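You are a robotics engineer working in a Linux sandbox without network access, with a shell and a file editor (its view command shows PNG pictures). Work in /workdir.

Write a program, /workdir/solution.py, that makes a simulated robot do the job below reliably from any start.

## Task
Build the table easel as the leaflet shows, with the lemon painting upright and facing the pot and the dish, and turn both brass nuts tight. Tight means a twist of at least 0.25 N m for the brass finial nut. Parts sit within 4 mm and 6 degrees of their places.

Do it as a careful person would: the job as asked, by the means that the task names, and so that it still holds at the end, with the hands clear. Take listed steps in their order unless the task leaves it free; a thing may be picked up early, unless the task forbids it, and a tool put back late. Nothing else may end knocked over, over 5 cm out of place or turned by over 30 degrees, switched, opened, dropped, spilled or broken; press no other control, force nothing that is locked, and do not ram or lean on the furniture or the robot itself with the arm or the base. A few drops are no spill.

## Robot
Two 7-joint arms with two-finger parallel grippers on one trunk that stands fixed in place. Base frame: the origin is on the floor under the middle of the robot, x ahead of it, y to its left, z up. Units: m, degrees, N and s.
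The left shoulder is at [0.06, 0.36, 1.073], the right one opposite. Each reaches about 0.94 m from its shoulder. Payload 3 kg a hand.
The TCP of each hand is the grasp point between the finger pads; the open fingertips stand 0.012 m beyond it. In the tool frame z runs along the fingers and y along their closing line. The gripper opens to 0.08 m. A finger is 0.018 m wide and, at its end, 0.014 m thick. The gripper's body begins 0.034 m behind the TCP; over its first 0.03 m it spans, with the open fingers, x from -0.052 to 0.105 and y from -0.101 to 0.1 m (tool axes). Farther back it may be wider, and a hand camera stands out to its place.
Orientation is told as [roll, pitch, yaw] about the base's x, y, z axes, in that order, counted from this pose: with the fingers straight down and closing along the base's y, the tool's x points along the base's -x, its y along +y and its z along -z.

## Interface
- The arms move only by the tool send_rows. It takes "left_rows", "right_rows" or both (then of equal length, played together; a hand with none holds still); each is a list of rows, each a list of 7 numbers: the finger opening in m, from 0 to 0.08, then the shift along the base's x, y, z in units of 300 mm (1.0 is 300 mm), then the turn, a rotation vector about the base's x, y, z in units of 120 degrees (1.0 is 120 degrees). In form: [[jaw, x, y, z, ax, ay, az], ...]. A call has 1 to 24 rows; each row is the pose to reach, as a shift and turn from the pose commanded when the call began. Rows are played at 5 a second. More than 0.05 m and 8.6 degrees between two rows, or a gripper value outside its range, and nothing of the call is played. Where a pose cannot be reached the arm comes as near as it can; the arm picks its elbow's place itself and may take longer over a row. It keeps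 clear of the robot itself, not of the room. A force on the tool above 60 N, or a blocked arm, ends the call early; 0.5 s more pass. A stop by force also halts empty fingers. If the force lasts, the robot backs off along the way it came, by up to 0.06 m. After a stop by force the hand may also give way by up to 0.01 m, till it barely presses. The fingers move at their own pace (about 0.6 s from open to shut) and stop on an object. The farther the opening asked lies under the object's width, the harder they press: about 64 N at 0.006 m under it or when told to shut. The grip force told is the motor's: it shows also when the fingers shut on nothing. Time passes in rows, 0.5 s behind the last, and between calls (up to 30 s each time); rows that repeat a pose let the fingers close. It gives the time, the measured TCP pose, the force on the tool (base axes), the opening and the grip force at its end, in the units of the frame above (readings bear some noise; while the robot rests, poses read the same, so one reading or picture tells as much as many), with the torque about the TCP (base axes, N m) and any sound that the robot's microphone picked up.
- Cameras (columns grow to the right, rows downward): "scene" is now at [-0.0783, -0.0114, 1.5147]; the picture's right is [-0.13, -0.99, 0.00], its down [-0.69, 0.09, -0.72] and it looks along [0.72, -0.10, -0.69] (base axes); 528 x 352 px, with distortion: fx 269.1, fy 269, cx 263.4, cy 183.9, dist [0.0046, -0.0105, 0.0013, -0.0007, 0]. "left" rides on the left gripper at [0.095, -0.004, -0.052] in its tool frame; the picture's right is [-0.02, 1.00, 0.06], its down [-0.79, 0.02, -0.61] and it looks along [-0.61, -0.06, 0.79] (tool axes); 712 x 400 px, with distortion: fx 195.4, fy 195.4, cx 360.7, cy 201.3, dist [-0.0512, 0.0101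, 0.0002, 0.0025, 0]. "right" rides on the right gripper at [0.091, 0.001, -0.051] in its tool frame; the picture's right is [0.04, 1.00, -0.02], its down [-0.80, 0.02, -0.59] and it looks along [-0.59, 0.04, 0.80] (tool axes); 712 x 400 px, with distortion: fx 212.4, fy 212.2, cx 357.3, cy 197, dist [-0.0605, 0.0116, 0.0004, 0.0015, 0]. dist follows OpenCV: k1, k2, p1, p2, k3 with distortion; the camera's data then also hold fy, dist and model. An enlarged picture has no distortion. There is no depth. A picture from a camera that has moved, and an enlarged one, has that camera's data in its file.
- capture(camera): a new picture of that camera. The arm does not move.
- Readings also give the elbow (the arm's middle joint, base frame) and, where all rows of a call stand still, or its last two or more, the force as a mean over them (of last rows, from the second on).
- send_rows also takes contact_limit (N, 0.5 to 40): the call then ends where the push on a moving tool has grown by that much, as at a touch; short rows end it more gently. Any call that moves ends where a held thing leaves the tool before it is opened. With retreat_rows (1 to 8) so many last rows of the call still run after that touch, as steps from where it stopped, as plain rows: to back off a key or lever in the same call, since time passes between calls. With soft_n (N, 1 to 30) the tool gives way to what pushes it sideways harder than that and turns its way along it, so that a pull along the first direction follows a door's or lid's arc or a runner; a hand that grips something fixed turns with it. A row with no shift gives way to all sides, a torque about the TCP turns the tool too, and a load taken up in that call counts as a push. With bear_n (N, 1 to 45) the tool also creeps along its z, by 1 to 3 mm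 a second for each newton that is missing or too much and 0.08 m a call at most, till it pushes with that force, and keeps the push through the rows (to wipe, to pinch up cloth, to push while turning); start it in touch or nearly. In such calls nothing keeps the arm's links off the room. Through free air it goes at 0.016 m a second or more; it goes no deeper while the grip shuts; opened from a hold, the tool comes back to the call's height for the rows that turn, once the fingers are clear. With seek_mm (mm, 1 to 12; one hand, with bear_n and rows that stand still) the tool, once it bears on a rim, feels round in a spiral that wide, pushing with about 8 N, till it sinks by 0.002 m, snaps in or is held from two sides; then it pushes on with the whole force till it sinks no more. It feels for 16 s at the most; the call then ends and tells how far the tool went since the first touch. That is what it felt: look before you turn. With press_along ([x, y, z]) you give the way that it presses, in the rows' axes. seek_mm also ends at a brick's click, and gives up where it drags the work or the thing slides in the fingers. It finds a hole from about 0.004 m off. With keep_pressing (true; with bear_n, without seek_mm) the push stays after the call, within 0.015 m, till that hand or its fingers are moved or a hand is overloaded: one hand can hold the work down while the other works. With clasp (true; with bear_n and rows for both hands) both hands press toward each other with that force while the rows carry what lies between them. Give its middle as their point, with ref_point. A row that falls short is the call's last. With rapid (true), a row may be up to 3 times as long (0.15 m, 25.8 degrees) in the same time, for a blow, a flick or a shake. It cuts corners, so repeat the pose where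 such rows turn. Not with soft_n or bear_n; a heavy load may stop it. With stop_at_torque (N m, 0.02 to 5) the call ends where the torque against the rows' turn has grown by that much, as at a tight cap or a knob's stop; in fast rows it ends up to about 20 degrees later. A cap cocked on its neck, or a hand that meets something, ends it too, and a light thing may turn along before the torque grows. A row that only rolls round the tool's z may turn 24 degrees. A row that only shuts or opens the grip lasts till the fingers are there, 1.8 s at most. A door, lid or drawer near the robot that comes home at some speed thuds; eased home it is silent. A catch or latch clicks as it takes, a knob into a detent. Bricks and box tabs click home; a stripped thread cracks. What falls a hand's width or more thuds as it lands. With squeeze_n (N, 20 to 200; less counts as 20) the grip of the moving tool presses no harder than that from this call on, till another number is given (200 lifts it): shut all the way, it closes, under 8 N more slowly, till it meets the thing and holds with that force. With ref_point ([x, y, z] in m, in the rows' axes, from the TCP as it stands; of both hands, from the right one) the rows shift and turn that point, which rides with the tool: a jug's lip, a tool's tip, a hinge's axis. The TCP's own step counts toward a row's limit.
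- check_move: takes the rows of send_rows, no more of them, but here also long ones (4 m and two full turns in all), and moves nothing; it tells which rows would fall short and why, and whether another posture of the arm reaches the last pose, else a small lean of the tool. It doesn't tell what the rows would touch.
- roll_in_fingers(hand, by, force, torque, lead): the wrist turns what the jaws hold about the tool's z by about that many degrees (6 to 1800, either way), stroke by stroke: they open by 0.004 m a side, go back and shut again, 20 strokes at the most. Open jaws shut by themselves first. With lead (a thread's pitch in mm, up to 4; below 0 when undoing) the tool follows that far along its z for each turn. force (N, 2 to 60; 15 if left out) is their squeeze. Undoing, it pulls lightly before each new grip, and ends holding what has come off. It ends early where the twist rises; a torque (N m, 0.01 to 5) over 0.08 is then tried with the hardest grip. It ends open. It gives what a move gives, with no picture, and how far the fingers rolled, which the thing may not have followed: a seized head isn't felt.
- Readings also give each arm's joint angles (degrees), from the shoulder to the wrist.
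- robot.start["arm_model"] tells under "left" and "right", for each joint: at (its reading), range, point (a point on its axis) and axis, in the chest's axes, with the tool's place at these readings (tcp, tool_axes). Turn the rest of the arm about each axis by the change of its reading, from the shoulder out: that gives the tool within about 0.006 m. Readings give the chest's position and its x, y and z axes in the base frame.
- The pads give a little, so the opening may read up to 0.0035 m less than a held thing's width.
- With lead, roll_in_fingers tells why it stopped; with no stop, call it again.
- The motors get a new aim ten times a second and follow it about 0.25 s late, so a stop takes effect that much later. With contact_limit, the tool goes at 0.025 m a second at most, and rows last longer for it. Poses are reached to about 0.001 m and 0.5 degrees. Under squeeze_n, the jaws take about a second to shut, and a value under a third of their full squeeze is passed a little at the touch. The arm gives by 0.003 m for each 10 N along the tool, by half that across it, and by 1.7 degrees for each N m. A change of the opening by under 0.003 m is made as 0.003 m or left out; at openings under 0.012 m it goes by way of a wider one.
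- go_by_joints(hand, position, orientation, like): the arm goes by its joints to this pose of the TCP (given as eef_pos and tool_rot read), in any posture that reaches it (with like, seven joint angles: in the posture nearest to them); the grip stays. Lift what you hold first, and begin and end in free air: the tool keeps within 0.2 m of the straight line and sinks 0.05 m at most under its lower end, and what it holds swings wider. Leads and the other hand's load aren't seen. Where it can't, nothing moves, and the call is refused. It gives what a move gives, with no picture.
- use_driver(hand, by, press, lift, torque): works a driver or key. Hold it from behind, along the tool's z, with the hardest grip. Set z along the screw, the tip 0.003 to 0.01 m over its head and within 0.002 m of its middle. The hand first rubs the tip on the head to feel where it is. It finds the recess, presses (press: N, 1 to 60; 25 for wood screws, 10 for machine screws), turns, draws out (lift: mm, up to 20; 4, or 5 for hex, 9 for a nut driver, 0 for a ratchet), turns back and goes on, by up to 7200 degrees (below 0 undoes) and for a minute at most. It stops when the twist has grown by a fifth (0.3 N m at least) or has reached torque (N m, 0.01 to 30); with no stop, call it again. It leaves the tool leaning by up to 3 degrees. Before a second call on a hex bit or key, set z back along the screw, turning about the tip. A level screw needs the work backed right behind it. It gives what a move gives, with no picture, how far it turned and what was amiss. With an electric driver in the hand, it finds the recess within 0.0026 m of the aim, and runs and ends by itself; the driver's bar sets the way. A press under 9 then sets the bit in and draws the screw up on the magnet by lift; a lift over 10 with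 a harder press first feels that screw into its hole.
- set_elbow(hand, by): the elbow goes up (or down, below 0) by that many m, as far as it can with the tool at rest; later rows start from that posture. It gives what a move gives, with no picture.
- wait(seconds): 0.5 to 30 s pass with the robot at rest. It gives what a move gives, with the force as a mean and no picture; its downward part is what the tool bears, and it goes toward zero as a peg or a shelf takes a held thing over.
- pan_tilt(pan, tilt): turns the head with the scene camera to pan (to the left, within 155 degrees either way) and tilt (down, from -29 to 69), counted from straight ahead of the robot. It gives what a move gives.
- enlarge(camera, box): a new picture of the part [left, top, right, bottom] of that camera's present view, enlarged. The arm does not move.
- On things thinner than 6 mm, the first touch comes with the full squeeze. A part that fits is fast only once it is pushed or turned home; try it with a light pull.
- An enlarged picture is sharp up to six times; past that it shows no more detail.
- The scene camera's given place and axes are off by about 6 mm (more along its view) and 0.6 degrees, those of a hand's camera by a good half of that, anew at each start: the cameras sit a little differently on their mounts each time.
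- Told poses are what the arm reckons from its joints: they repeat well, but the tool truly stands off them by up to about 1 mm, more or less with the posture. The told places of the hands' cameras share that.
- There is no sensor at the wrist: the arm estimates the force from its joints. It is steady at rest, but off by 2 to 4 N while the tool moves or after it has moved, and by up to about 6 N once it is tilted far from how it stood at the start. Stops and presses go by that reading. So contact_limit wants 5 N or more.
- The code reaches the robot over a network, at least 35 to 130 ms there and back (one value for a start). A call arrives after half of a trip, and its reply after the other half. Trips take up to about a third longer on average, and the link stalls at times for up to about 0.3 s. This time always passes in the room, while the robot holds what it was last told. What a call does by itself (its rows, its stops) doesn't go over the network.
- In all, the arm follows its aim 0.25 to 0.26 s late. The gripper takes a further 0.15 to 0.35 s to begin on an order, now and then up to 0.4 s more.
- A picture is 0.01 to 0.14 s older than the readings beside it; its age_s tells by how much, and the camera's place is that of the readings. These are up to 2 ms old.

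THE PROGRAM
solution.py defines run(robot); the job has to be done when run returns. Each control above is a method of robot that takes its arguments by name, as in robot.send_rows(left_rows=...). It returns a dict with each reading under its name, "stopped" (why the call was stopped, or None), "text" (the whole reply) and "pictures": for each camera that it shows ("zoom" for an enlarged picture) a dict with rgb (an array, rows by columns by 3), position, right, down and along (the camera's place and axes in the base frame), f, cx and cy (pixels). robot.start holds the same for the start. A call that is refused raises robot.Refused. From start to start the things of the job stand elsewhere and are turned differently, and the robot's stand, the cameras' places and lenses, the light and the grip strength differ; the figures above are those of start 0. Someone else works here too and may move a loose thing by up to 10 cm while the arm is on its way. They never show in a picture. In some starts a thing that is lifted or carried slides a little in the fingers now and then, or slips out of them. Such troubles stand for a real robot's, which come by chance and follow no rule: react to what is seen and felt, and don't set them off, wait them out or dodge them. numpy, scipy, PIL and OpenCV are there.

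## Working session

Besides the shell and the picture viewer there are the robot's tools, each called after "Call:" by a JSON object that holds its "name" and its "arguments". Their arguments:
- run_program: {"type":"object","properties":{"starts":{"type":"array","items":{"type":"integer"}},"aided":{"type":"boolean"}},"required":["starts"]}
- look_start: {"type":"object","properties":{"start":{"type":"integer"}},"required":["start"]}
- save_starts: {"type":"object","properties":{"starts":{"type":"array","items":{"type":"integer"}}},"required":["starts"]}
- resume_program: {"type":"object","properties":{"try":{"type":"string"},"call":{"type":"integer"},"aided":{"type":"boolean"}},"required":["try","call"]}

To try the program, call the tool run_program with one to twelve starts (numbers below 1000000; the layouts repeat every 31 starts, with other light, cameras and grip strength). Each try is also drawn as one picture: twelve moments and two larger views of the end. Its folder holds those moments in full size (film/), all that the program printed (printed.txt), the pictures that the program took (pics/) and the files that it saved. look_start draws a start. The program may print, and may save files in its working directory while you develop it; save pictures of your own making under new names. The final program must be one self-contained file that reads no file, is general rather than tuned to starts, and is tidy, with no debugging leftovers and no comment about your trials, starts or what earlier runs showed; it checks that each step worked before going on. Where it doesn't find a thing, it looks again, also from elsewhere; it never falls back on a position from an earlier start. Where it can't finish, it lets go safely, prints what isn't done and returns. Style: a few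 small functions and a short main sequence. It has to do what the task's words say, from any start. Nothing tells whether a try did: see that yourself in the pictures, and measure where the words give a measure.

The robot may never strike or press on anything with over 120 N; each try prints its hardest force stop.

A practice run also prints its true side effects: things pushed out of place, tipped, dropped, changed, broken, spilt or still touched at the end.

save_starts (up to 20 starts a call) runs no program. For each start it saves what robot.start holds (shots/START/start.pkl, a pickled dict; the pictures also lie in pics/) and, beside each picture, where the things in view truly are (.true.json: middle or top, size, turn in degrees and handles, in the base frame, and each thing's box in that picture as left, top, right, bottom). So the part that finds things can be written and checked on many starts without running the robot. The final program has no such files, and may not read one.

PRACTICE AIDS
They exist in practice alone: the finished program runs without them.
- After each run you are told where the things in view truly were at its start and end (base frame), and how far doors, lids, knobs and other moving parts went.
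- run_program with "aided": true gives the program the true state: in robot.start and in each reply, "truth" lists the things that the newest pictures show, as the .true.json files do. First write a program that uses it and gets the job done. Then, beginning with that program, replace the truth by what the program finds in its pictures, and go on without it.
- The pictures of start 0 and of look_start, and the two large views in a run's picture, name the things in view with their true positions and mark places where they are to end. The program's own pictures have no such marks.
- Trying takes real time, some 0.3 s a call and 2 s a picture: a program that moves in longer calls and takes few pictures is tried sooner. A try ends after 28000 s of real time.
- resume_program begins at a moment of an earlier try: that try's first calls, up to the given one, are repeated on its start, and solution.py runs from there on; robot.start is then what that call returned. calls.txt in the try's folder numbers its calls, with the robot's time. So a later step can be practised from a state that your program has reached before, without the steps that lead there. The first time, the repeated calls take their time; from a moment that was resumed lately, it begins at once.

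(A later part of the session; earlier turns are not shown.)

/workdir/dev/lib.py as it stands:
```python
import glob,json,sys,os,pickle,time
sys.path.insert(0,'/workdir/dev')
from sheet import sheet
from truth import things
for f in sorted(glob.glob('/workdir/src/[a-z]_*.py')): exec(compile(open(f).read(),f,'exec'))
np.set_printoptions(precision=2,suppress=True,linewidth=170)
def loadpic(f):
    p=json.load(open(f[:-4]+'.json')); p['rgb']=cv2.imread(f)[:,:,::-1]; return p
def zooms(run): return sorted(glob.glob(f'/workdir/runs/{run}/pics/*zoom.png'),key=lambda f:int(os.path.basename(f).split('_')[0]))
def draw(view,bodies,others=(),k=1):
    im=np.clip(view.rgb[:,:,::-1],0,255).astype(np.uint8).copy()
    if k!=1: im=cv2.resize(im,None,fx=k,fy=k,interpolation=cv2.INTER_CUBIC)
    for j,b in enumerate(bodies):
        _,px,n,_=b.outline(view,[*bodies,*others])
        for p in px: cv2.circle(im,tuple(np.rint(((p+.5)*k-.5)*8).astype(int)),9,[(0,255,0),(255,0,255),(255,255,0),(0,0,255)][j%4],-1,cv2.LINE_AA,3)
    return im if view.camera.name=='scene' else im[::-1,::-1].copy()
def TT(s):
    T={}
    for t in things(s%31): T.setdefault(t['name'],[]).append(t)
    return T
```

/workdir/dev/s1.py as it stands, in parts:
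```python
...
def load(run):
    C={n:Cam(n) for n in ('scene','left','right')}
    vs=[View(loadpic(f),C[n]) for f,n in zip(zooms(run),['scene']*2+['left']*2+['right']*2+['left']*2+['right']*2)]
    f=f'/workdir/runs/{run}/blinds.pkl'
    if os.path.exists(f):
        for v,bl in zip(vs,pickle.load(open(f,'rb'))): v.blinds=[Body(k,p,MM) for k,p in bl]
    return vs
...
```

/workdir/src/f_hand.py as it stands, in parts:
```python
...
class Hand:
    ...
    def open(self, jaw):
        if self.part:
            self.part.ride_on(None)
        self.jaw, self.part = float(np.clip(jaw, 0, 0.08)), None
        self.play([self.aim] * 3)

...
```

```bash
cd /workdir && cat src/h_bench.py; cat dev/hook.py; cat dev/xlib.py; cat dev/lg.sh dev/tr.sh
```

```text
# ---------------------------------------------------------------- what is where

AREA = rect(0.62, 1.16, 0.74, 0.02)    # what the arms can reach of the table
HALVES = [rect(0.55, 0.62, 0.75, y) for y in (0.28, -0.26)]
KIT = ['rack', 'painting', 'ledge', 'clamp', 'rail', 'upright', 'upright', 'brace', 'brace',
       'dish', 'pot', 'nut', 'nut', 'peg', 'peg']
IN_RACK = {'upright': (27.5, 33, 5), 'brace': (27.5, -25, 30)}
IN_STAND = 4
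HOLDER = {'upright': 'rack', 'brace': 'rack', 'painting': 'stand'}
TOPPLED = {'upright': [X * 90, Y * 90], 'brace': [Y * 90, Y * -90], 'nut': [X * 90], 'pot': [X * 90]}


class Bench:
    """The robot's hands and cameras, and all that is known of the table and the things on it."""

    def __init__(self, robot):
        self.hands = left, right = [Hand(robot, name) for name in ('left', 'right')]
        left.other, right.other = right, left
        robot.pan_tilt(pan=0, tilt=43)
        self.head = Camera(robot, 'scene')
        self.things, self.missing, self.fitted = [], [], {}
        self.level, self.scale = 0.74, 0.965 * MM

    def the(self, kind):
        return next(body for body in self.things if body.kind == kind)

    def besides(self, *bodies):
        return [body for body in self.things if body not in bodies]

    def easel(self):
        return [self.the('base'), *self.fitted.values()]

    def loose(self):
        return [body for body in self.besides(*self.easel()) if body.kind in KIT and not body.carrier]

    def lose(self, *bodies):
        self.things = self.besides(*bodies)
        self.fitted = {step: body for step, body in self.fitted.items() if body not in bodies}
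        self.missing += [body.kind for body in bodies]

    def on_table(self, kind, toppled=(0, 0, 0)):
        body = Body(kind, turn(toppled), self.scale)
        return body.copy(shift(*-body.middle()[:2], self.level - body.corners()[:, 2].min()) @ body.pose)

    def way(self, hand, goal):
        return route(hand, goal, self.besides(hand.part))

    def travel(self, hand, goal):
        """Take a hand to a pose; the other one backs off from its home if it is in the way."""
        if apart(hand.aim, goal, 1, 1) < 1:
            return
        legs, other = self.way(hand, goal), hand.other
        if not legs and apart(other.aim, other.home, 5, 5) < 1:
            other.swing(other.retreat)
            legs = self.way(hand, goal)
        if not legs:
            raise hand.trouble(goal, 'there is no clear way')
        hand.follow(legs[0])
        for leg in legs[1:-1]:
            for pose in reversed(leg[::-4]):
                hand.swing(pose)
        hand.follow(legs[-1])

    def go_home(self):
        for hand in sorted(self.hands, key=lambda hand: not self.way(hand, hand.home)):
            self.travel(hand, hand.home)
            if not hand.part and hand.jaw < 0.08:
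                hand.open(0.08)

    def look(self, camera, points, margin=0.015):
        blinds = [body for hand in self.hands for body in hand.bodies()[:2 if hand.camera is camera else 4]]
        return camera.zoom(points, margin, blinds)

    def look_round(self):
        """Views of the whole table, more of them each time."""
        def halves(camera):
            return [self.look(camera, np.c_[half, [self.level] * 4], 0) for half in HALVES]

        self.go_home()
        views = halves(self.head)
        yield views
        views = views + [view for hand in self.hands for view in halves(hand.camera)]
        yield views
        for hand in self.hands:
            self.travel(hand, tool_pose([0.7, 0.25 * hand.side, 1.18], -90 * hand.side, X * 10 * hand.side))
            views = views + halves(hand.camera)
            self.travel(hand, hand.home)
        yield views


def guesses(bench, kind, views):
    """Where a thing may be, batch by batch: in the rack, then on the table, base or rack, standing or toppled."""
    if kind in IN_RACK and 'rack' not in bench.missing:
        seats = [bench.the('rack').frame(*np.multiply(IN_RACK[kind], [x, y, 1])) for x in (-1, 1) for y in (-1, 1)]
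        yield [Body(kind, seat @ turn(Z * angle), bench.scale) for seat in seats for angle in (0, 180)]
    shelves = [body.corners() for body in bench.things if body.kind in ('base', 'rack')]
    for toppled in (0 * Z, *TOPPLED.get(kind, ())):
        model = bench.on_table(kind, toppled)
        yield candidates(model.copy(model.frame(0, 0, IN_STAND * (kind == 'painting'))), views, AREA, 300)
        for shelf in shelves:
            yield candidates(model.copy(shift(0, 0, shelf[:, 2].max() - bench.level) @ model.pose), views, shelf[:, :2], 20)


def has_room(bench, body):
    """Whether a thing could be there without running into another one."""
    solid = [other for other in bench.things if other.kind not in ('leaflet', HOLDER.get(body.kind))]
    return clear([body], solid, -2 * MM) and all(np.linalg.norm(body.middle() - other.middle()) > 0.015 for other in solid)


def best_guess(bench, kind, views):
    """The first guess that the views bear out surely, or else the best one; and how well they do."""
    best = None, 0
    for batch in guesses(bench, kind, views):
        possible = filter(partial(has_room, bench), batch)
        for _ in range(3):
            best = max(best, best_of(list(itertools.islice(possible, 8)), views, bench.things), key=lambda each: each[1])
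            if best[1] > SURE:
                return best
    return best


def find(bench, kind, views):
    """Add a missing thing where the views show it."""
    body, share = best_guess(bench, kind, views)
    if share > SEEN:
        if kind == 'upright':
            orient_upright(body, views, bench.things)
        if kind == 'painting':
            bench.things = [thing for thing in bench.things if thing.kind != 'stand']
            orient_painting(body, views, bench.things)
            bench.things.append(Body('stand', body.frame(0, 0, -IN_STAND), bench.scale))
        bench.things.append(body)
        bench.missing.remove(kind)


def find_base(bench, views):
    """Find the base in each view, and from that the kit's scale, the table's height and how the cameras sit."""
    model, from_head = bench.on_table('base'), [view for view in views if view.camera is bench.head]
    base, _ = best_of(candidates(model, from_head, AREA, 8, 3), from_head, (), [12, 12, 40], 2)
    for view in views:
        register(view, base.doubt(16, [0.3, 0.3, 1]))
    refine([base.doubt(30, [0, 0, 2])], [view for view in views if agreement(base, [view]) > 0.7], (), True)
    for view in views:
        view.pose = view.told @ view.camera.mount
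    if agreement(base, views) < 0.7:
        raise Trouble('the base is not to be seen')
    bench.things, bench.scale, bench.level = [base], base.scale, base.corners()[:, 2].min()


def find_room(bench, views):
    """Find the table by its near right corner, and the leaflet by its foot."""
    model = Body('table', shift(0, 0, bench.level), MM)
    ahead = [body for body in candidates(model, views, rect(0.3, 0.5, 0.5, -0.42), 40, 3) if body.pose[0, 0] > 0.9]
    table, _ = best_of(ahead[:4], views, (), [3, 3, 0], 1)
    leaflet = candidates(Body('leaflet', model.pose, MM), views, rect(0.2, 0.5, *table.point(460, 600)[:2]), 1, 2)[0]
    leaflet.pose = leaflet.pose @ turn(Z * (0 if leaflet.pose[0, 1] > 0 else 180))
    bench.things += [table, leaflet]


def free_spots(bench, near, radius, avoid):
    """Bare places on the table for a thing of this radius, the roomy and near ones first."""
    spots = np.array([(x, y, bench.level) for x in np.arange(0.48, 0.82, 0.02) for y in np.arange(-0.5, 0.5, 0.02)])
    spots = spots[bench.the('table').local(spots)[:, :2].min(1) * MM > radius + 0.015]
    hulls = [cv2.convexHull(body.corners()[:, :2].astype(np.float32)) for body in avoid if body.kind != 'table']
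    room = np.array([min(-cv2.pointPolygonTest(hull, spot[:2], True) for hull in hulls) for spot in spots]) - radius
    merit = np.minimum(room, 0.05) - 0.1 * np.linalg.norm(spots - near, axis=1) - 0.1 * spots[:, 0]
    chosen = []
    for index in np.argsort(-merit):
        if room[index] > 0.008 and all(np.linalg.norm(spots[index] - spot) > 0.07 for spot in chosen):
            chosen.append(spots[index])
    return chosen


def touch_table(bench):
    """The table's height, as the shut fingertips feel it."""
    spot = free_spots(bench, np.array([0.55, 0, bench.level]), 0.02, bench.things)[0]
    hand = bench.hands[int(spot[1] < 0)]
    site = Site(shift(*spot), bench.things)
    poses = [tool_pose(spot + 0.03 * Z, heading * hand.side) for heading in range(0, -180, -30)]
    above = max(poses, key=lambda pose: site.allows(hand, pose, 0, 0.02))
    hand.jaw = 0
    bench.travel(hand, above)
    if not hand.feel(shift(0, 0, -0.045) @ above):
        raise Trouble('the table is not to be felt')
    level = at(hand.pose, TIP * Z)[2]
    hand.move(above @ BACK)
    return level


def survey(bench):
    """Find everything, and settle the heights and the cameras' mounts."""
    bench.go_home()
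    for hand in bench.hands:
        hand.seat_camera()
    *_, views = bench.look_round()
    find_base(bench, views)
    find_room(bench, views)
    bench.missing = list(KIT)
    for kind in KIT:
        find(bench, kind, views)
    rise = touch_table(bench) - bench.level
    bench.level += rise
    for each in (*views, *bench.things):
        each.pose = shift(0, 0, rise) @ each.pose
    parts = [bench.the('base').doubt([3, 3, 0], [0, 0, 2]), *(standing(body, 3) for body in bench.loose())]
    refine(parts, views, bench.things, True, (5, 3, 2))
    bench.scale = parts[0].scale


def still_there(bench, body, views):
    """Whether a thing shows where it was, or surely right beside that."""
    if agreement(body, views, bench.things) > SEEN:
        return True
    near, share = best_of([body.copy()], views, bench.besides(body), [2.5, 2.5, 0])
    if share > SURE:
        body.pose = near.pose
    return share > SURE


def review(bench):
    """Look over the table, and search from more sides for what is missing or no longer where it was."""
    base = bench.the('base')
    for views in bench.look_round():
        search(base.doubt([3, 3, 0], [0, 0, 1]), views, bench.things)
        refine([base], views, bench.things)
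        gone = [body for body in (base, *bench.loose()) if not still_there(bench, body, views)]
        if not gone and not bench.missing:
            return
    if base in gone:
        base.pose = best_of([base.copy(), *candidates(base, views, AREA, 8, 2)], views, (), [4, 4, 0])[0].pose
        gone.remove(base)
    bench.lose(*gone)
    for kind in sorted(bench.missing, key=KIT.index):
        find(bench, kind, views)
# ---- dev harness
import pickle,time,sys,base64,traceback,zlib
np.set_printoptions(precision=1,suppress=True,linewidth=200)
LOG=open('log.txt','w',buffering=1)
ARM=open('arm.pkl','wb')
class S: tag=0; elb=0; n=0; t=0; last={}; truth={}; k=0; pic=0; bench=None; t0=time.time()
def log(*a): print(f'{S.n:4d} {S.t:5.0f}',*a,file=LOG)
NAME={'base':'easel base','upright':'easel upright','brace':'easel brace','peg':'ledge peg','ledge':'easel ledge','painting':'lemon painting','clamp':'dark clamp bar','rail':'easel head rail','pot':'blue water pot','dish':'white paint dish','nut':'brass finial nut'}
K6=np.array([1e3,1e3,1e3,1,1,1])
def extra(o): return [l for l in o['text'].split('\n') if l.strip() and not l.startswith(('left_','right_','time','chest','head','stops so','left joints','right joints','taken','hardest press'))and 'as much as was asked' not in l and 'times; it has' not in l]
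class Proxy:
    def __init__(s,r): s.r=r; s.start=r.start; s.Refused=r.Refused
    def __getattr__(s,n):
        f=getattr(s.r,n)
        def g(**k):
            try: o=f(**k)
            except s.Refused as e: log('!! REFUSED',n,str(e)[:200]); raise
            S.n+=1; S.t=o.get('time',S.t); S.last={**s.r.start,**S.last,**o}
            N={}; S.elb=max(S.elb,S.last['left_elbow'][1])
            if n in('send_rows','go_by_joints'): pickle.dump((S.n,{k:v for k,v in o.items() if k.startswith(('left','right','text'))}),ARM); ARM.flush()
            for t in o.get('truth') or []: N.setdefault(t['name'],[]).append(t)
            if n in('enlarge','capture'): S.truth.update(N)
            if n not in('enlarge','capture','pan_tilt') and extra(o): log('   >',n,' | '.join(extra(o))[:400].replace('; the commanded pose is now the measured one',''))
            return o
        return g
def draw(view,bodies,others=()):
    im=np.clip(view.rgb[:,:,::-1],0,255).astype(np.uint8).copy()
    for j,b in enumerate(bodies):
        for p in b.outline(view,[*bodies,*others])[1]: cv2.circle(im,tuple(np.rint(p*8).astype(int)),6,[(0,255,0),(255,0,255),(255,255,0),(0,0,255)][j%4],-1,cv2.LINE_AA,3)
    return im if view.camera.name=='scene' else im[::-1,::-1]
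def vs_truth(b):
    T=S.truth.get(NAME.get(b.kind))
    if not T: return ''
    t=min(T,key=lambda t:np.linalg.norm(b.middle()-t['centre'])); return f"T{(b.middle()-t['centre'])*1e3}t{t.get('tilt')}"
def state(B):
    T=B.things
    return dict(things=[(b.kind,b.pose,b.scale,T.index(b.carrier) if b.carrier in T else None) for b in T],fitted={k:T.index(b) for k,b in B.fitted.items()},missing=list(B.missing),level=B.level,scale=B.scale,mounts=[c.mount for c in (B.head,B.hands[0].camera,B.hands[1].camera)],n=S.n)
def restore(B,s):
    B.things=[Body(k,p,sc) for k,p,sc,_ in s['things']]
    for b,t in zip(B.things,s['things']):
        if t[3] is not None: b.ride_on(B.things[t[3]])
    B.fitted={k:B.things[i] for k,i in s['fitted'].items()}; B.missing=s['missing']; B.level=s['level']; B.scale=s['scale']
    for c,m in zip((B.head,B.hands[0].camera,B.hands[1].camera),s['mounts']): c.mount=m
def wrapf(name,owner=None):
    def deco(w):
        f=getattr(owner,name) if owner else globals()[name]
        g=lambda *a,**k:w(f,*a,**k); g.__name__=name
        setattr(owner,name,g) if owner else globals().__setitem__(name,g)
    return deco
@wrapf('zoom',Camera)
def _(f,*a):
    v=f(*a); v.n=S.n; S.pic+=1; return v
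@wrapf('measure')
def _(f,B,bodies,views,*a,**k):
    before=[b.pose for b in bodies]
    tag=f'm{S.n:04d}'+'b'*(S.tag==S.n); S.tag=S.n
    pickle.dump(dict(riders=[b.carrier is B.things[0] for b in B.things if b not in bodies],truth=S.truth,hands=[h.pose for h in B.hands],things=[(b.kind,b.pose,b.scale) for b in B.things if b not in bodies],bodies=[(b.kind,b.pose,b.scale,b.pivot,b.spread) for b in bodies],views=[(v.n,v.camera.name,v.camera.mount,[(b.kind,b.pose) for b in v.blinds]) for v in views]),open(tag+'.pkl','wb'))
    try: return f(B,bodies,views,*a,**k)
    finally:
        log('  meas',*[f'| {b.kind[:3]} {step_to(p,b.pose)*K6} a'+','.join(f'{agreement(b,[v],B.things)*100:.0f}' for v in views)+vs_truth(b) for b,p in zip(bodies,before)])
        ims=[cv2.resize(draw(v,bodies,B.things),(712,400)) for v in views]; ims+=[ims[0]*0]*(len(ims)%2)*(len(ims)>1)
        cv2.imwrite(tag+'.jpg',np.vstack([np.hstack(ims[i:i+2]) for i in range(0,len(ims),2)]),[1,85])
@wrapf('feel',Hand)
def _(f,h,goal,*a,**k):
    r=f(h,goal,*a,**k); log('  feel',h.name,r,'short',step_to(h.pose,goal)[:3]*1e3,'F',h.force); return r
@wrapf('shut_on',Hand)
def _(f,h,part,w):
    try: return f(h,part,w)
    finally: log(' grip',h.name,part.kind,f'{h.width*1e3:.1f}/{w*1e3:.1f}',part.local(at(h.pose)),coordinates(h,h.pose)[3:],S.last[h.name+'_grasp_force'])
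@wrapf('advance')
def _(f,h,j,d,*a):
    e=step_to(np.eye(4),inv(j.pose())@h.part.pose)*K6; r=f(h,j,d,*a); log(' advance',j.kind,'from',e,'to',d,f'got {r:.1f}'); return r
@wrapf('line_up')
def _(f,h,j,o):
    E=[]; fo=h.follow
    def follow(*a,**k): fo(*a,**k); E.append((step_to(np.eye(4),inv(j.pose(BRINK,o))@h.part.pose)*K6)[[0,2 if j.kind=='peg' else 1,5]])
    h.follow=follow
    try: f(h,j,o)
    finally: del h.follow; log('  line',*E)
@wrapf('tighten')
def _(f,h,n,y):
    r=f(h,n,y); h.camera.zoom(at(h.pose),.03,()); T=S.truth.get(NAME['nut']); t=T and min(T,key=lambda t:np.linalg.norm(at(h.pose)-t['centre']))
    log(' TIGHT',round(r,2),round(y-coordinates(h,h.pose)[3]),t and t['yaw']); return r
@wrapf('seat_camera',Hand)
def _(f,h): f(h); log(' seat',h.name,step_to(np.eye(4),h.camera.mount)*K6)
@wrapf('review')
def _(f,B):
    n=S.pic; old=list(B.things); f(B)
    if S.pic-n>6: log(' review took',S.pic-n,'new',[(b.kind,b.point()*1e3,round(tilt_of(b.pose))) for b in B.things if b not in old],'missing',B.missing)
for _n in ('put_aside','make_room','pull_rack','free_hands','park'):
    @wrapf(_n)
    def _(f,B,*a,**k): log(' '+f.__name__,*[getattr(x,'kind','') for x in a[:1]]); return f(B,*a,**k)
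RESUME=None
@wrapf('attempt')
def _(f,B,step,*a):
    S.k+=1; S.bench=B
    if RESUME:
        _,k,s1,sk=min(pickle.loads(zlib.decompress(base64.b64decode(RESUME))),key=lambda r:abs(r[0]-B.hands[0].robot.start['time']))
        if S.k==1: restore(B,s1); pickle.dump(s1,open('state02.pkl','wb')); S.n+=sk['n']
        if S.k<k: return
        if S.k==k: restore(B,sk)
    if S.k>STOP: raise SystemExit
    pickle.dump(state(B),open(f'state{S.k:02d}.pkl','wb'))
    log(f'== {S.k}',step.__name__,*[x for x in a if isinstance(x,(str,int))],f'real {time.time()-S.t0:.0f} cpu {time.process_time():.0f}')
    r=f(B,step,*a)
    if step.__name__=='survey': log(' scale',B.scale*1e3,'level',B.level,B.missing,*[f'{b.kind[:3]}{vs_truth(b)}' for b in B.things])
    return r
HALT=False
def _init(s,m):
    Exception.__init__(s,m); log('!! TROUBLE',m,[f.name for f in traceback.extract_stack() if f.name not in('_','<lambda>','_init','trouble')][-4:])
    if HALT and 'should be' not in m: raise SystemExit
@wrapf('sight')
def _(f,B,part,j,*a):
    r=f(B,part,j,*a)
    if part.carrier not in B.hands: log(' SITS',part.kind,step_to(np.eye(4),inv(j.pose(j.depth))@part.pose)*K6)
    return r
Trouble.__init__=_init
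STOP=99
@wrapf('run')
def _(f,robot):
    try: f(Proxy(robot))
    except SystemExit: pass
    except Exception: log('!! CRASH',traceback.format_exc())
    log('END',f'elb {S.elb} real {time.time()-S.t0:.0f} cpu {time.process_time():.0f}')
def mid(robot,blob):
    m=pickle.loads(zlib.decompress(base64.b64decode(blob))); B=Bench(robot)
    B.things=[Body(k,p,s) for k,p,s,*_ in m['things']+m['bodies']]; B.scale=B.the('base').scale; B.level=B.the('base').corners()[:,2].min()
    for _,n,mt,_ in m['views']: B.hands[n=='right'].camera.mount=mt
    return B
def show(h,tag=''):
    l=S.last;n=h.name; log(tag,at(h.pose)*1000,'F',l[n+'_ft_force'],'T',l[n+'_torque'],'w',l[n+'_width'])
def tr(B,*kinds):
    B.hands[0].robot.capture(camera='left')
    for k in kinds: log('   truth',k,[(t['centre'],t['yaw'],t.get('tilt')) for t in S.truth.get(NAME[k],[])])
#!/bin/bash
# lg.sh run from to [width]
awk -v a=$2 -v b=$3 '$1>=a && $1<=b' /workdir/runs/$1/log.txt | sed -E 's/ +/ /g; s/-0\. /0 /g; s/0\. /0 /g; s/\[ /[/g; s/ \]/]/g; s/^ ?([0-9]+) [0-9]+/\1/' | cut -c1-${4:-150}
#!/bin/bash
# tr.sh NNN : troubles of a batch
for d in /workdir/runs/$1_*; do echo "## $(basename $d) $(tail -1 $d/log.txt | cut -c1-60)"; awk '/ == /{h=$4" "$5" "$6" "$7} /!!|review took/{s=$0; gsub(/; the commanded pose[^[]*/," ",s); gsub(/.run., |.attempt., |stopped in |TROUBLE |\x27/,"",s); gsub(/ +/," ",s); print (h!=p?"["h"]":"  ") substr(s,1,'${2:-170}'); p=h}' $d/log.txt; done
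```

```bash
cd /workdir && cat src/f_hand.py src/c_parts.py; dev/lg.sh 047_start182 640 700 170
```

```text
# ---------------------------------------------------------------- the robot

DOWN = np.diag([-1.0, 1.0, -1.0, 1.0])
UPPER_ARM, FOREARM = 0.3266, 0.3928
STRETCH = 0.706    # from the shoulder to the wrist, at most
TWIST = 158        # of the last joint, either way from the middle of its range
OVERBEND = 13      # of the wrist, past straight
FLANGE = 0.207     # from the TCP back to the wrist's height
TIP = 0.012        # of the fingers, beyond the TCP
EMPTY = 0.002      # the opening of fingers that hold nothing, at most
ARM_GAP = 0.025    # kept between the two arms


class Trouble(Exception):
    """A step did not work."""


def tool_pose(point, heading=0.0, lean=(0.0, 0.0, 0.0)):
    """Fingers down and turned to the heading, then leant by a level rotation vector."""
    return shift(*point) @ turn(lean) @ turn(Z * heading) @ DOWN


class Camera:
    """A camera on the head or on a hand, and how it truly sits on its mount."""

    def __init__(self, robot, name, carrier=lambda: np.eye(4)):
        self.robot, self.name, self.carrier, self.mount = robot, name, carrier, np.eye(4)
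        self.spread = np.diag(np.repeat([4 * MM, 0.5], 3))
        self.lens = robot.capture(camera=name)['pictures'][name]
        self.offset = inv(carrier()) @ View(self.lens, self).told

    def zoom(self, points, margin, blinds):
        """An enlarged picture round these points."""
        local = at(inv(self.carrier() @ self.offset @ self.mount), np.atleast_2d(points))
        depth = np.maximum(local[:, 2:], 0.03)
        flat = np.clip(np.vstack([(local[:, :2] + sign * margin) / depth for sign in (-1, 1)]), -1.6, 1.6)
        square = (flat ** 2).sum(1, keepdims=True)
        k1, k2 = self.lens['dist'][:2]
        pixels = flat * (1 + k1 * square + k2 * square ** 2) * self.lens['f'] + [self.lens['cx'], self.lens['cy']]
        size = np.array(self.lens['rgb'].shape[1::-1]) - 1
        low, high = np.clip(pixels.min(0), 0, size), np.clip(pixels.max(0), 0, size)
        half = size / 2 * np.clip(((high - low) / size).max(), 1 / 6, 1)
        middle = np.clip((low + high) / 2, half, size - half)
        reply = self.robot.enlarge(camera=self.name, box=np.r_[middle - half, middle + half].tolist())
        return View(reply['pictures']['zoom'], self, blinds)


class Hand:
    """One arm with its gripper and camera, and the part that it holds."""

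    def __init__(self, robot, name):
        self.robot, self.name = robot, name
        self.side = 1 if name == 'left' else -1
        self.shoulder = np.array([0.06, 0.36 * self.side, 1.073])
        self.home = tool_pose([0.54, 0.33 * self.side, 1.18])
        self.retreat = tool_pose([0.42, 0.36 * self.side - 0.03, 1.26])
        self.jaw, self.part, self.span, self.other = 0.08, None, 0, None
        self.shunned = []
        self.note(robot.start)
        self.camera = Camera(robot, name, lambda: self.pose)

    @property
    def grip(self):
        return inv(self.part.offset)

    @cached_property
    def at_home(self):
        return self.bodies(self.home, 0.08)

    def seat_camera(self):
        """Learn how the camera sits from where it sees the open pads; that leaves only a turn about them in doubt."""
        pads, camera = Body('pads', self.pose @ DOWN, MM), self.camera
        view = camera.zoom([pads.point(0, y) for y in (-50, 50)], 0.025, ())
        for mm in (3, 5, 1):
            register(view, pads.doubt(mm, 0.1))
        if agreement(pads, [view]) > SURE:
            camera.mount = inv(view.told) @ view.pose
            camera.spread = np.diag(np.repeat([0.1 * MM, 0.5], 3))
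            camera.spread[:3, 3:] = np.radians(0.5) * np.cross(np.eye(3), at(inv(view.pose), pads.point()))

    def wrist(self, poses):
        """For poses of the tool: the wrist's place, and the last joint's turn from the middle of its range."""
        across, along = poses[..., :3, 0], poses[..., :3, 2]
        flange = poses[..., :3, 3] - FLANGE * along
        back = unit(np.cross(np.cross(along, self.shoulder - 0.25 * Z - flange), along))
        twist = np.degrees(np.arctan2((np.cross(across, back) * along).sum(-1), (across * back).sum(-1)))
        return flange + 0.088 * back, wrap(self.side * twist + 45)

    def elbow(self, wrist):
        reach = wrist - self.shoulder
        length = np.linalg.norm(reach, axis=-1, keepdims=True)
        along = (UPPER_ARM ** 2 - FOREARM ** 2 + length ** 2) / (2 * length)
        rise = np.sqrt(np.maximum(UPPER_ARM ** 2 - along ** 2, 0))
        return self.shoulder + along * unit(reach) + rise * unit(Z - unit(reach) * unit(reach)[..., 2:])

    def strain(self, poses):
        """How awkward poses are for the arm; infinite where it can't reach them or its elbow nears the wall."""
        wrist, twist = self.wrist(poses)
        elbow = self.elbow(wrist)
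        to_flange = unit(poses[..., :3, 3] - FLANGE * poses[..., :3, 2] - wrist)
        bend = np.degrees(np.arcsin((unit(wrist - elbow) * to_flange).sum(-1).clip(-1, 1)))
        spare = np.min([(STRETCH - np.linalg.norm(wrist - self.shoulder, axis=-1)) / 0.04,
                        (TWIST - abs(twist)) / 40, (bend + OVERBEND) / 25], axis=0)
        lean = np.degrees(np.arccos(np.clip(-poses[..., 2, 2], -1, 1)))
        tucked_in = elbow[..., 1] + 0.0008 * lean < 0.368 + 0.25 * np.maximum(elbow[..., 0] - 0.12, 0)
        crossing = np.maximum(-self.side * wrist[..., 1] - 0.03, 0)
        strain = (lean / 30) ** 2 + 2 * (1 - spare).clip(0) ** 2 + abs(twist - 30) / 400 + (crossing / 0.1) ** 2
        strain += sum(3 * np.exp(-((poses - pose) ** 2 * [3, 3, 3, 80]).sum((-1, -2))) for pose in self.shunned)
        return np.where((spare > 0) & (lean < 67) & tucked_in, strain, np.inf)

    def bodies(self, pose=None, width=None):
        """Fingers, gripper and forearm, as they stand or as they would."""
        pose, width = self.pose if pose is None else pose, self.width if width is None else width
        wrist, _ = self.wrist(pose)
        along = unit(self.elbow(wrist) - wrist)
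        inward = self.side * unit(np.cross(wrist - at(pose), pose[:3, 2]))
        forearm = shift(*wrist)
        forearm[:3, 0] = unit(np.cross(inward, along))
        forearm[:3, 1:3] = np.c_[np.cross(along, forearm[:3, 0]), along]
        fingers = [Body('finger', pose @ turn(Z * angle) @ shift(0, width / 2), MM) for angle in (0, 180)]
        return [*fingers, Body('gripper', pose, MM), Body('forearm', forearm, MM)]

    def trouble(self, pose, why):
        """The trouble that the hand has had with a pose; later plans keep away from that pose if they can."""
        self.shunned.append(pose)
        return Trouble(f'{self.name} hand: {why}')

    def note(self, reply, aim=None):
        """Take in a reply; tell what kept the arm from its aim, if anything did."""
        position, (roll, pitch, yaw), self.joints, self.width, self.force, self.torque = (
            reply[f'{self.name}_{key}'] for key in ('eef_pos', 'tool_rot', 'joint angles', 'width', 'ft_force', 'torque'))
        self.pose = shift(*position) @ turn(Z * yaw) @ turn(Y * pitch) @ turn(X * roll) @ DOWN
        aim = self.pose if aim is None else aim
        short = 'as far as the arm can' in reply.get('text', '') and apart(self.pose, aim, 3, 2) > 1
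        amiss = reply.get('stopped') or ('out of reach' if short else None)
        self.aim = self.pose if amiss else aim
        if self.part and self.width < max(self.span - 5 * MM, EMPTY):
            self.span = self.width
            raise Trouble(f'the {self.part.kind} slipped in the fingers')
        return amiss

    def play(self, poses, **options):
        for first in range(0, len(poses), 24):
            batch = poses[first:first + 24]
            rows = [[self.jaw, *step_to(self.aim, pose) / np.repeat([0.3, 120], 3)] for pose in batch]
            reply = self.robot.send_rows(**{self.name + '_rows': np.array(rows).tolist()}, **options)
            amiss = self.note(reply, None if 'bear_n' in options else batch[-1])
            if amiss:
                return amiss
        return None

    def follow(self, poses, **options):
        amiss = self.play(poses, **options)
        if amiss:
            raise self.trouble(poses[-1], amiss)

    def swing(self, pose):
        """Go a short way by the joints, into the posture with the elbow up and the arm not wound."""
        wrist, twist = self.wrist(pose)
        x, y, _ = wrist - self.shoulder
        like = np.array(self.joints, float)
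        like[::2] = -self.side * np.degrees(np.arctan2(y, x)), 0, 0, twist - 45
        angles = Rotation.from_matrix((pose @ DOWN)[:3, :3]).as_euler('xyz', degrees=True)
        try:
            amiss = self.note(self.robot.go_by_joints(
                hand=self.name, position=at(pose).tolist(), orientation=angles.tolist(), like=like.tolist()), pose)
        except self.robot.Refused:
            amiss = self.play(between(self.aim, pose, 30, 6))
        if amiss:
            raise self.trouble(pose, amiss)

    def move(self, goal, mm=15, **options):
        self.follow(between(self.aim, goal, mm, 6), **options)

    def feel(self, goal, newtons=7):
        """Go gently toward the pose; tell if something was touched. A light touch counts when it is felt twice."""
        for _ in range(4 if newtons < 15 else 1):
            before = self.pose
            if not self.play(between(self.aim, goal, 2, 2), contact_limit=newtons):
                return False
            if apart(before, self.pose, 2, 5) < 1:
                break
        return True

    def ease_up(self):
        """Stop pressing down."""
        for _ in range(5):
            if self.force[2] > 7:
                self.play([shift(0, 0, 0.45 * MM * self.force[2]) @ self.aim] * 3)
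                self.aim = self.pose

    def open(self, jaw):
        if self.part:
            self.part.ride_on(None)
        self.jaw, self.part = float(np.clip(jaw, 0, 0.08)), None
        self.play([self.aim] * 3)

    def shut_on(self, part, width):
        self.open(0)
        if not max(width - 4 * MM, EMPTY) < self.width < width + 2 * MM:
            raise self.trouble(self.pose, f'the fingers missed the {part.kind}')
        self.part, self.span = part, self.width
        part.ride_on(self)
SPAN = 75          # from the middle of the base to each upright
ROW = 25           # the uprights' row on the base
POST = 195         # an upright without its stud
PEG_LEVEL = 73     # the cross hole above an upright's foot
SLOT = 60.9        # the middle of a brace's slot on the base
WEB = 17           # the wood between the base's two recesses, as the fingers meet it
RECESS = {'pot': (-34, -59), 'dish': (30, -59)}
PAD_EDGES = np.array([[(-7, 48, 6.4), (0, 48, 6.4)], [(0, 48, 6.4), (7, 48, 6.4)], [(8.8, 40, 5.9), (8.8, 47, 5.9)],
                      [(-8.8, 49.4, 5), (-8.8, 49.4, -9)], [(-8.8, 54.3, 5), (-8.8, 54.3, -9)],
                      [(-8.8, 40, -9.4), (-8.8, 49, -9.4)]])
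BRACE_OUTLINE = np.array([[-27.5, 0], [27.5, 0], [27.5, 10], [-13.5, 40], [-27.5, 40]])


def pair(outline, spacing=SPAN):
    return [outline + [side * spacing, 0] for side in (-1, 1)]


def bar(length, width, height, holes):
    return Shape().solid(rect(length, width), 0, height).holes(holes, height)


SHAPES = {
    'base': Shape().solid(rect(210, 190), -26, 0).holes(
        pair(rect(16.6, 16.6, 0, ROW)) + pair(rect(12.6, 38.7, 0, SLOT))
        + [disc(43.2, *RECESS['pot']), disc(53.2, *RECESS['dish'])], 0),
    'upright': Shape().solid(rect(15.85, 15.85), 0, POST, bevel=0.8).solid(disc(6), POST, 217, rims=(False, False))
    .holes([disc(8.1, PEG_LEVEL)], 8, 'y').holes([disc(8.1, PEG_LEVEL)], -8, 'y', -1),
    'brace': Shape().solid(BRACE_OUTLINE, -6, 6, 'x', 0.8).solid(rect(12, 38), -10, 0, rims=(True, False)),
    'peg': Shape().solid(rect(19.6, 22, 0, -11), -4, 4, bevel=0.6).solid(disc(7.6), 0, 25.4, 'y', rims=(False, False))
    .solid(disc(5.4), 25.4, 26.5, 'y', rims=(False, True)),
    'ledge': bar(200, 44, 16, pair(rect(17.4, 17.4)) + [rect(125.3, 8.8)]),
    'clamp': bar(190, 30, 15, pair(rect(17.4, 17.4))),
    'rail': bar(184, 24, 13, pair(disc(7.2))),
    'painting': bar(123, 8, 88, []),
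    'nut': Shape().solid(disc(23.6), 0, 13).holes([disc(6.3)], 13),
    'pot': Shape().solid(disc(42), 0, 40).holes([disc(36)], 40),
    'dish': Shape().solid(disc(52), 0, 18).holes([disc(46)], 18),
    'rack': bar(100, 116, 30, []),
    'stand': bar(80, 50, 20, []),
    'leaflet': Shape().solid([[-15, 0], [190, 0], [140, 290]], -245, 245, 'x').known_by((-210 * X, 210 * X)),
    'table': Shape().solid(rect(650, 1200, 325, 600), -25, 0).solid(rect(800, 300, -390, 1115), 0, 1000)
    .known_by((0 * X, 400 * X), (0 * Y, 400 * Y)),
    'pads': Shape().known_by(*PAD_EDGES, *PAD_EDGES * [1, -1, 1]),
    'finger': Shape().solid(rect(18, 14.5, 0, 7.25), -7, 12)
    .solid([[9, -34], [26, -34], [26, -18], [14.5, 0], [3, -7]], -9, 9, 'x'),
    'gripper': Shape().solid([[-34, -21], [-34, 21], [-90, 33], [-157, 33], [-157, -33], [-90, -33]], -105, 105, 'y')
    .solid(rect(35, 34, -37.5), -81, -43).solid([[-46, 98], [-68, 113], [-85, 88], [-61, 73]], -22, 22, 'y')
    .solid([[-68, 83], [-80, 88], [-106, 30], [-94, 26]], -12, 12, 'y').solid(disc(106, sides=8), -262, -108),
    'forearm': Shape().solid(disc(106, sides=8), -60, 130, 'y').solid([[-58, 0], [130, 0], [90, 300], [-58, 300]], -52, 52, 'x'),
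}
ROUND, SQUARE = range(0, 360, 30), range(0, 360, 90)
# The turns that leave a thing as it was.
ALIKE = {**dict.fromkeys(SHAPES, (0,)), **dict.fromkeys(('nut', 'pot', 'dish'), ROUND),
         **dict.fromkeys(('upright', 'ledge', 'clamp', 'rail', 'rack', 'stand'), (0, 180))}


643 meas | peg [-2.3 0.2 0 0 0 0.6] a96T[-2. -0.1 0.2]t0
645 feel left False short [0.3 -0.1 0.7] F [0.9, -1.6, -1.0]
646 feel left True short [0.7 0.2 -6.6] F [0.8, -2.0, 0.2]
647 grip left peg 18.6/19.2 [0.2 -15.6 10.9] [0.6 0.2 -30.2 0] 57.7
661 meas | peg [2.1 0.4 -0.5 0.6 3. 0.1] a92,54T[-0.6 1.2 -0.5]t1
664 !! TROUBLE the base is not where it should be ['set_in', 'aim', 'sight', 'measure']
664 meas | bas [4.7 2.4 2.9 0 0 0.6] a37,2T[9.7 -105.8 2.9]t0 | peg [-0.6 -0.4 0.5 -0.5 -3.1 0.1] a84,78T[-0.4 0.2 0]t3
664 free_hands
664 park 
679 meas | peg [-1.8 0 0.3 0 0.2 0] a88,0T[-2.6 0.4 0.4]t1
682 feel left True short [0.2 0.4 -15.4] F [0.8, -1.6, -0.1]
```

```bash
cd /workdir && python - <<'E'
import pickle,numpy as np
np.set_printoptions(precision=3,suppress=True,linewidth=200)
f=open('runs/047_start182/arm.pkl','rb')
while 1:
    try: n,o=pickle.load(f)
    except EOFError: break
    if 640<=n<=665: print(n,'L',o['left_eef_pos'],o['left_tool_rot'],o['left_ft_force'],'R',o['right_eef_pos'],o['right_ft_force'])
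E
sed -n '638,665p' runs/047_start182/calls.txt | cut -c1-90; ls runs/047_start182 | grep -v '^m0\|^m1\|state'
```

```text
640 L [0.5869, -0.0745, 0.8866] [0.0, -23.0, 0.1] [0.9, -2.2, 0.3] R [0.5399, -0.33, 1.1796] [0.5, 0.4, -0.9]
641 L [0.6009, -0.2003, 0.7963] [-0.2, -30.2, 0.2] [1.8, -2.5, -1.3] R [0.5396, -0.3304, 1.1797] [-0.6, 0.9, 0.1]
642 L [0.6009, -0.1998, 0.7961] [-0.3, -30.2, 0.2] [2.3, -3.0, -1.4] R [0.5397, -0.3303, 1.1798] [-0.7, 0.7, 0.1]
644 L [0.598, -0.1996, 0.7958] [-0.3, -30.2, 0.7] [1.1, -2.3, -2.3] R [0.5398, -0.3301, 1.1798] [-0.6, 0.7, 0.2]
645 L [0.6207, -0.2001, 0.7566] [-0.3, -30.2, 0.7] [0.9, -1.6, -1.0] R [0.5397, -0.3301, 1.1798] [-0.7, 0.4, -0.2]
646 L [0.6203, -0.2004, 0.7559] [-0.2, -30.2, 0.7] [0.8, -2.0, 0.2] R [0.5398, -0.3301, 1.1797] [0.5, 0.8, -0.9]
647 L [0.6204, -0.2004, 0.7559] [-0.2, -30.2, 0.7] [1.2, -2.2, -0.3] R [0.5398, -0.3301, 1.1797] [0.4, 0.8, -0.8]
648 L [0.621, -0.1998, 0.7956] [-0.2, -30.2, 0.7] [1.7, -2.8, -0.4] R [0.5398, -0.3301, 1.1797] [0.5, 0.6, -0.8]
649 L [0.6211, -0.1997, 0.9161] [-0.2, -30.2, 0.7] [1.3, -2.1, -1.7] R [0.5399, -0.3301, 1.1797] [0.5, 0.7, -0.6]
650 L [0.6167, -0.1715, 0.9161] [-0.4, -28.5, 0.7] [1.8, -3.1, -0.8] R [0.5398, -0.3298, 1.1797] [-0.3, -0.2, -0.9]
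651 L [0.6017, -0.0566, 0.9159] [-0.2, -21.3, 0.4] [0.6, -5.1, -0.3] R [0.5402, -0.3297, 1.1797] [0.0, 0.2, -0.1]
652 L [0.5866, 0.0245, 0.9166] [0.1, -21.3, -9.6] [1.6, -2.1, -1.3] R [0.5401, -0.3297, 1.1797] [-0.1, -0.5, -0.1]
653 L [0.5973, -0.085, 0.9154] [0.1, -29.8, -9.9] [1.4, -2.2, -1.7] R [0.5401, -0.3303, 1.1799] [-0.3, 0.0, -0.8]
654 L [0.597, -0.0853, 0.8149] [0.1, -29.8, -9.9] [-0.3, -2.3, -1.5] R [0.5401, -0.33, 1.1799] [-0.3, -0.1, -1.7]
655 L [0.597, -0.0853, 0.8151] [0.1, -29.8, -9.9] [-0.1, -2.6, -1.7] R [0.5481, -0.3251, 1.1629] [1.3, 1.2, 0.2]
656 L [0.5979, -0.0855, 0.8152] [0.1, -29.8, -9.9] [1.1, -1.8, 0.0] R [0.5808, -0.3059, 1.0925] [0.6, 0.6, -0.5]
657 L [0.5979, -0.0855, 0.8153] [0.1, -29.8, -9.9] [0.9, -2.4, 0.2] R [0.6137, -0.2869, 1.0237] [1.1, 0.7, 1.2]
658 L [0.5979, -0.0855, 0.8152] [0.1, -29.8, -9.9] [0.3, -1.1, -1.0] R [0.6467, -0.2684, 0.9544] [-0.5, 0.6, 0.8]
659 L [0.5977, -0.0857, 0.8152] [0.1, -29.8, -9.9] [0.4, -1.1, -0.5] R [0.646, -0.2683, 0.9547] [0.8, 1.2, -0.9]
662 L [0.5952, -0.0858, 0.8147] [0.0, -33.0, -9.8] [1.3, -2.2, -1.1] R [0.6461, -0.2682, 0.9546] [1.3, 1.0, -0.5]
665 L [0.5949, -0.0862, 0.8147] [0.0, -32.9, -9.8] [2.5, -3.4, -1.8] R [0.6379, -0.2729, 0.9723] [-0.8, 1.6, -2.2]
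638 913.1 s go_by_joints
639 914.5 s go_by_joints
640 916.7 s go_by_joints
641 918.3 s go_by_joints
642 919.0 s send_rows
643 919.1 s enlarge
644 921.3 s send_rows
645 926.5 s send_rows
646 928.0 s send_rows
647 929.6 s send_rows
648 932.4 s send_rows
649 934.2 s send_rows
650 935.3 s go_by_joints
651 936.7 s go_by_joints
652 937.9 s go_by_joints
653 939.1 s go_by_joints
654 940.9 s send_rows
655 942.1 s go_by_joints
656 943.5 s go_by_joints
657 945.0 s go_by_joints
658 946.4 s go_by_joints
659 947.8 s send_rows
660 947.9 s enlarge
661 948.0 s enlarge
662 948.9 s send_rows
663 949.0 s enlarge
664 949.1 s enlarge
665 950.9 s go_by_joints
arm.pkl
calls.txt
film
film.png
log.txt
pics
printed.txt
solution.py
```

```bash
cd /workdir && ls dev; cat dev/rm.py | head -40; python - <<'E'
import pickle,numpy as np
np.set_printoptions(precision=4,suppress=True,linewidth=200)
import glob
for f in sorted(glob.glob('runs/047_start182/m06*.pkl')):
    m=pickle.load(open(f,'rb'))
    print(f[-9:],[(k,[(t['centre'],t['yaw']) for t in m['truth'][k]]) for k in ('easel base','easel ledge','dark clamp bar')])
E
```

```text
a1.py
a2.py
b1.py
base0.py
base1.py
c1.py
c2.py
c3.py
c4.py
c5.py
c6.py
c7.py
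c8.py
c9.py
cal2.pkl
cal21.pkl
d2.py
d3.py
d4.py
d5.py
dbg.py
drop.py
dry.py
dry2.py
e1.py
e2.py
e3.py
e4.py
e5.py
e6.py
e7.py
e8.py
ed.py
elb.py
g1.py
halt.py
hook.py
lay.png
lay.py
lg.sh
lib.py
mk.py
mx.sh
o1.py
o2.py
o3.py
p1.py
p2.py
p3.py
par.sh
r1.py
rect2.npy
rect21.npy
rm.py
s.png
s1.py
s2.png
s2.py
s3.png
s3.py
s4.py
sheet.py
st.py
stats0.py
tr.sh
truth.py
xlib.py
# offline replay of measurements
from lib import *
class Cam:
    def __init__(s,n,m): s.name=n; s.mount=m
def loadm(run,n):
    d=f'/workdir/runs/{run}'; m=pickle.load(open(f'{d}/m{n:04d}.pkl','rb')); Zs=zooms(run)
    en=[int(l.split()[0]) for l in open(d+'/calls.txt') if 'enlarge' in l]; en=en[len(en)-len(Zs):]
    off=0
    things=[Body(*t[:3]) for t in m['things']]; bodies=[]
    for k,p,s,pv,sp in m['bodies']: b=Body(k,p,s); b.pivot,b.spread=pv,sp; bodies.append(b)
    views=[View(loadpic(Zs[en.index(c+off)]),Cam(nm,mt),[Body(k,p,MM) for k,p in bl]) for c,nm,mt,bl in m['views']]
    return bodies,views,things+bodies
def crop(v,bodies,things,p,k=3,w=712,h=400):
    im=draw(v,bodies,things,k); im=im if v.camera.name=='scene' else im[::-1,::-1]
    im=cv2.getRectSubPix(np.ascontiguousarray(im),(w,h),tuple(v.project(p)*k)); return im if v.camera.name=='scene' else im[::-1,::-1].copy()
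if __name__=='__main__':
    ims=[]
    for n in sys.argv[2:]:
        b,vs,t=loadm(sys.argv[1],int(n))
        for x in b: search(x,vs,t)
        refine(b,vs,t)
        ims+=[crop(v,b,t,b[0].point(0,0,8),2.5) for v in vs[::len(vs)//2]]
    sheet(ims,'/tmp/s.jpg',2)
m0612.pkl [('easel base', [([0.646, -0.019, 0.754], -100.0)]), ('easel ledge', [([0.774, 0.136, 0.749], -14.0)]), ('dark clamp bar', [([0.794, 0.206, 0.748], -15.0)])]
m0625.pkl [('easel base', [([0.646, -0.019, 0.754], -100.0)]), ('easel ledge', [([0.774, 0.136, 0.749], -14.0)]), ('dark clamp bar', [([0.794, 0.206, 0.748], -15.0)])]
m0643.pkl [('easel base', [([0.646, -0.019, 0.754], -100.0)]), ('easel ledge', [([0.774, 0.136, 0.749], -14.0)]), ('dark clamp bar', [([0.794, 0.206, 0.748], -15.0)])]
m0661.pkl [('easel base', [([0.641, 0.089, 0.754], -109.0)]), ('easel ledge', [([0.786, 0.17, 0.749], -21.0)]), ('dark clamp bar', [([0.796, 0.21, 0.748], -18.0)])]
m0664.pkl [('easel base', [([0.641, 0.089, 0.754], -109.0)]), ('easel ledge', [([0.786, 0.17, 0.749], -21.0)]), ('dark clamp bar', [([0.796, 0.21, 0.748], -18.0)])]
m0679.pkl [('easel base', [([0.647, 0.081, 0.754], -105.0)]), ('easel ledge', [([0.786, 0.171, 0.749], -20.0)]), ('dark clamp bar', [([0.796, 0.21, 0.748], -18.0)])]
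```

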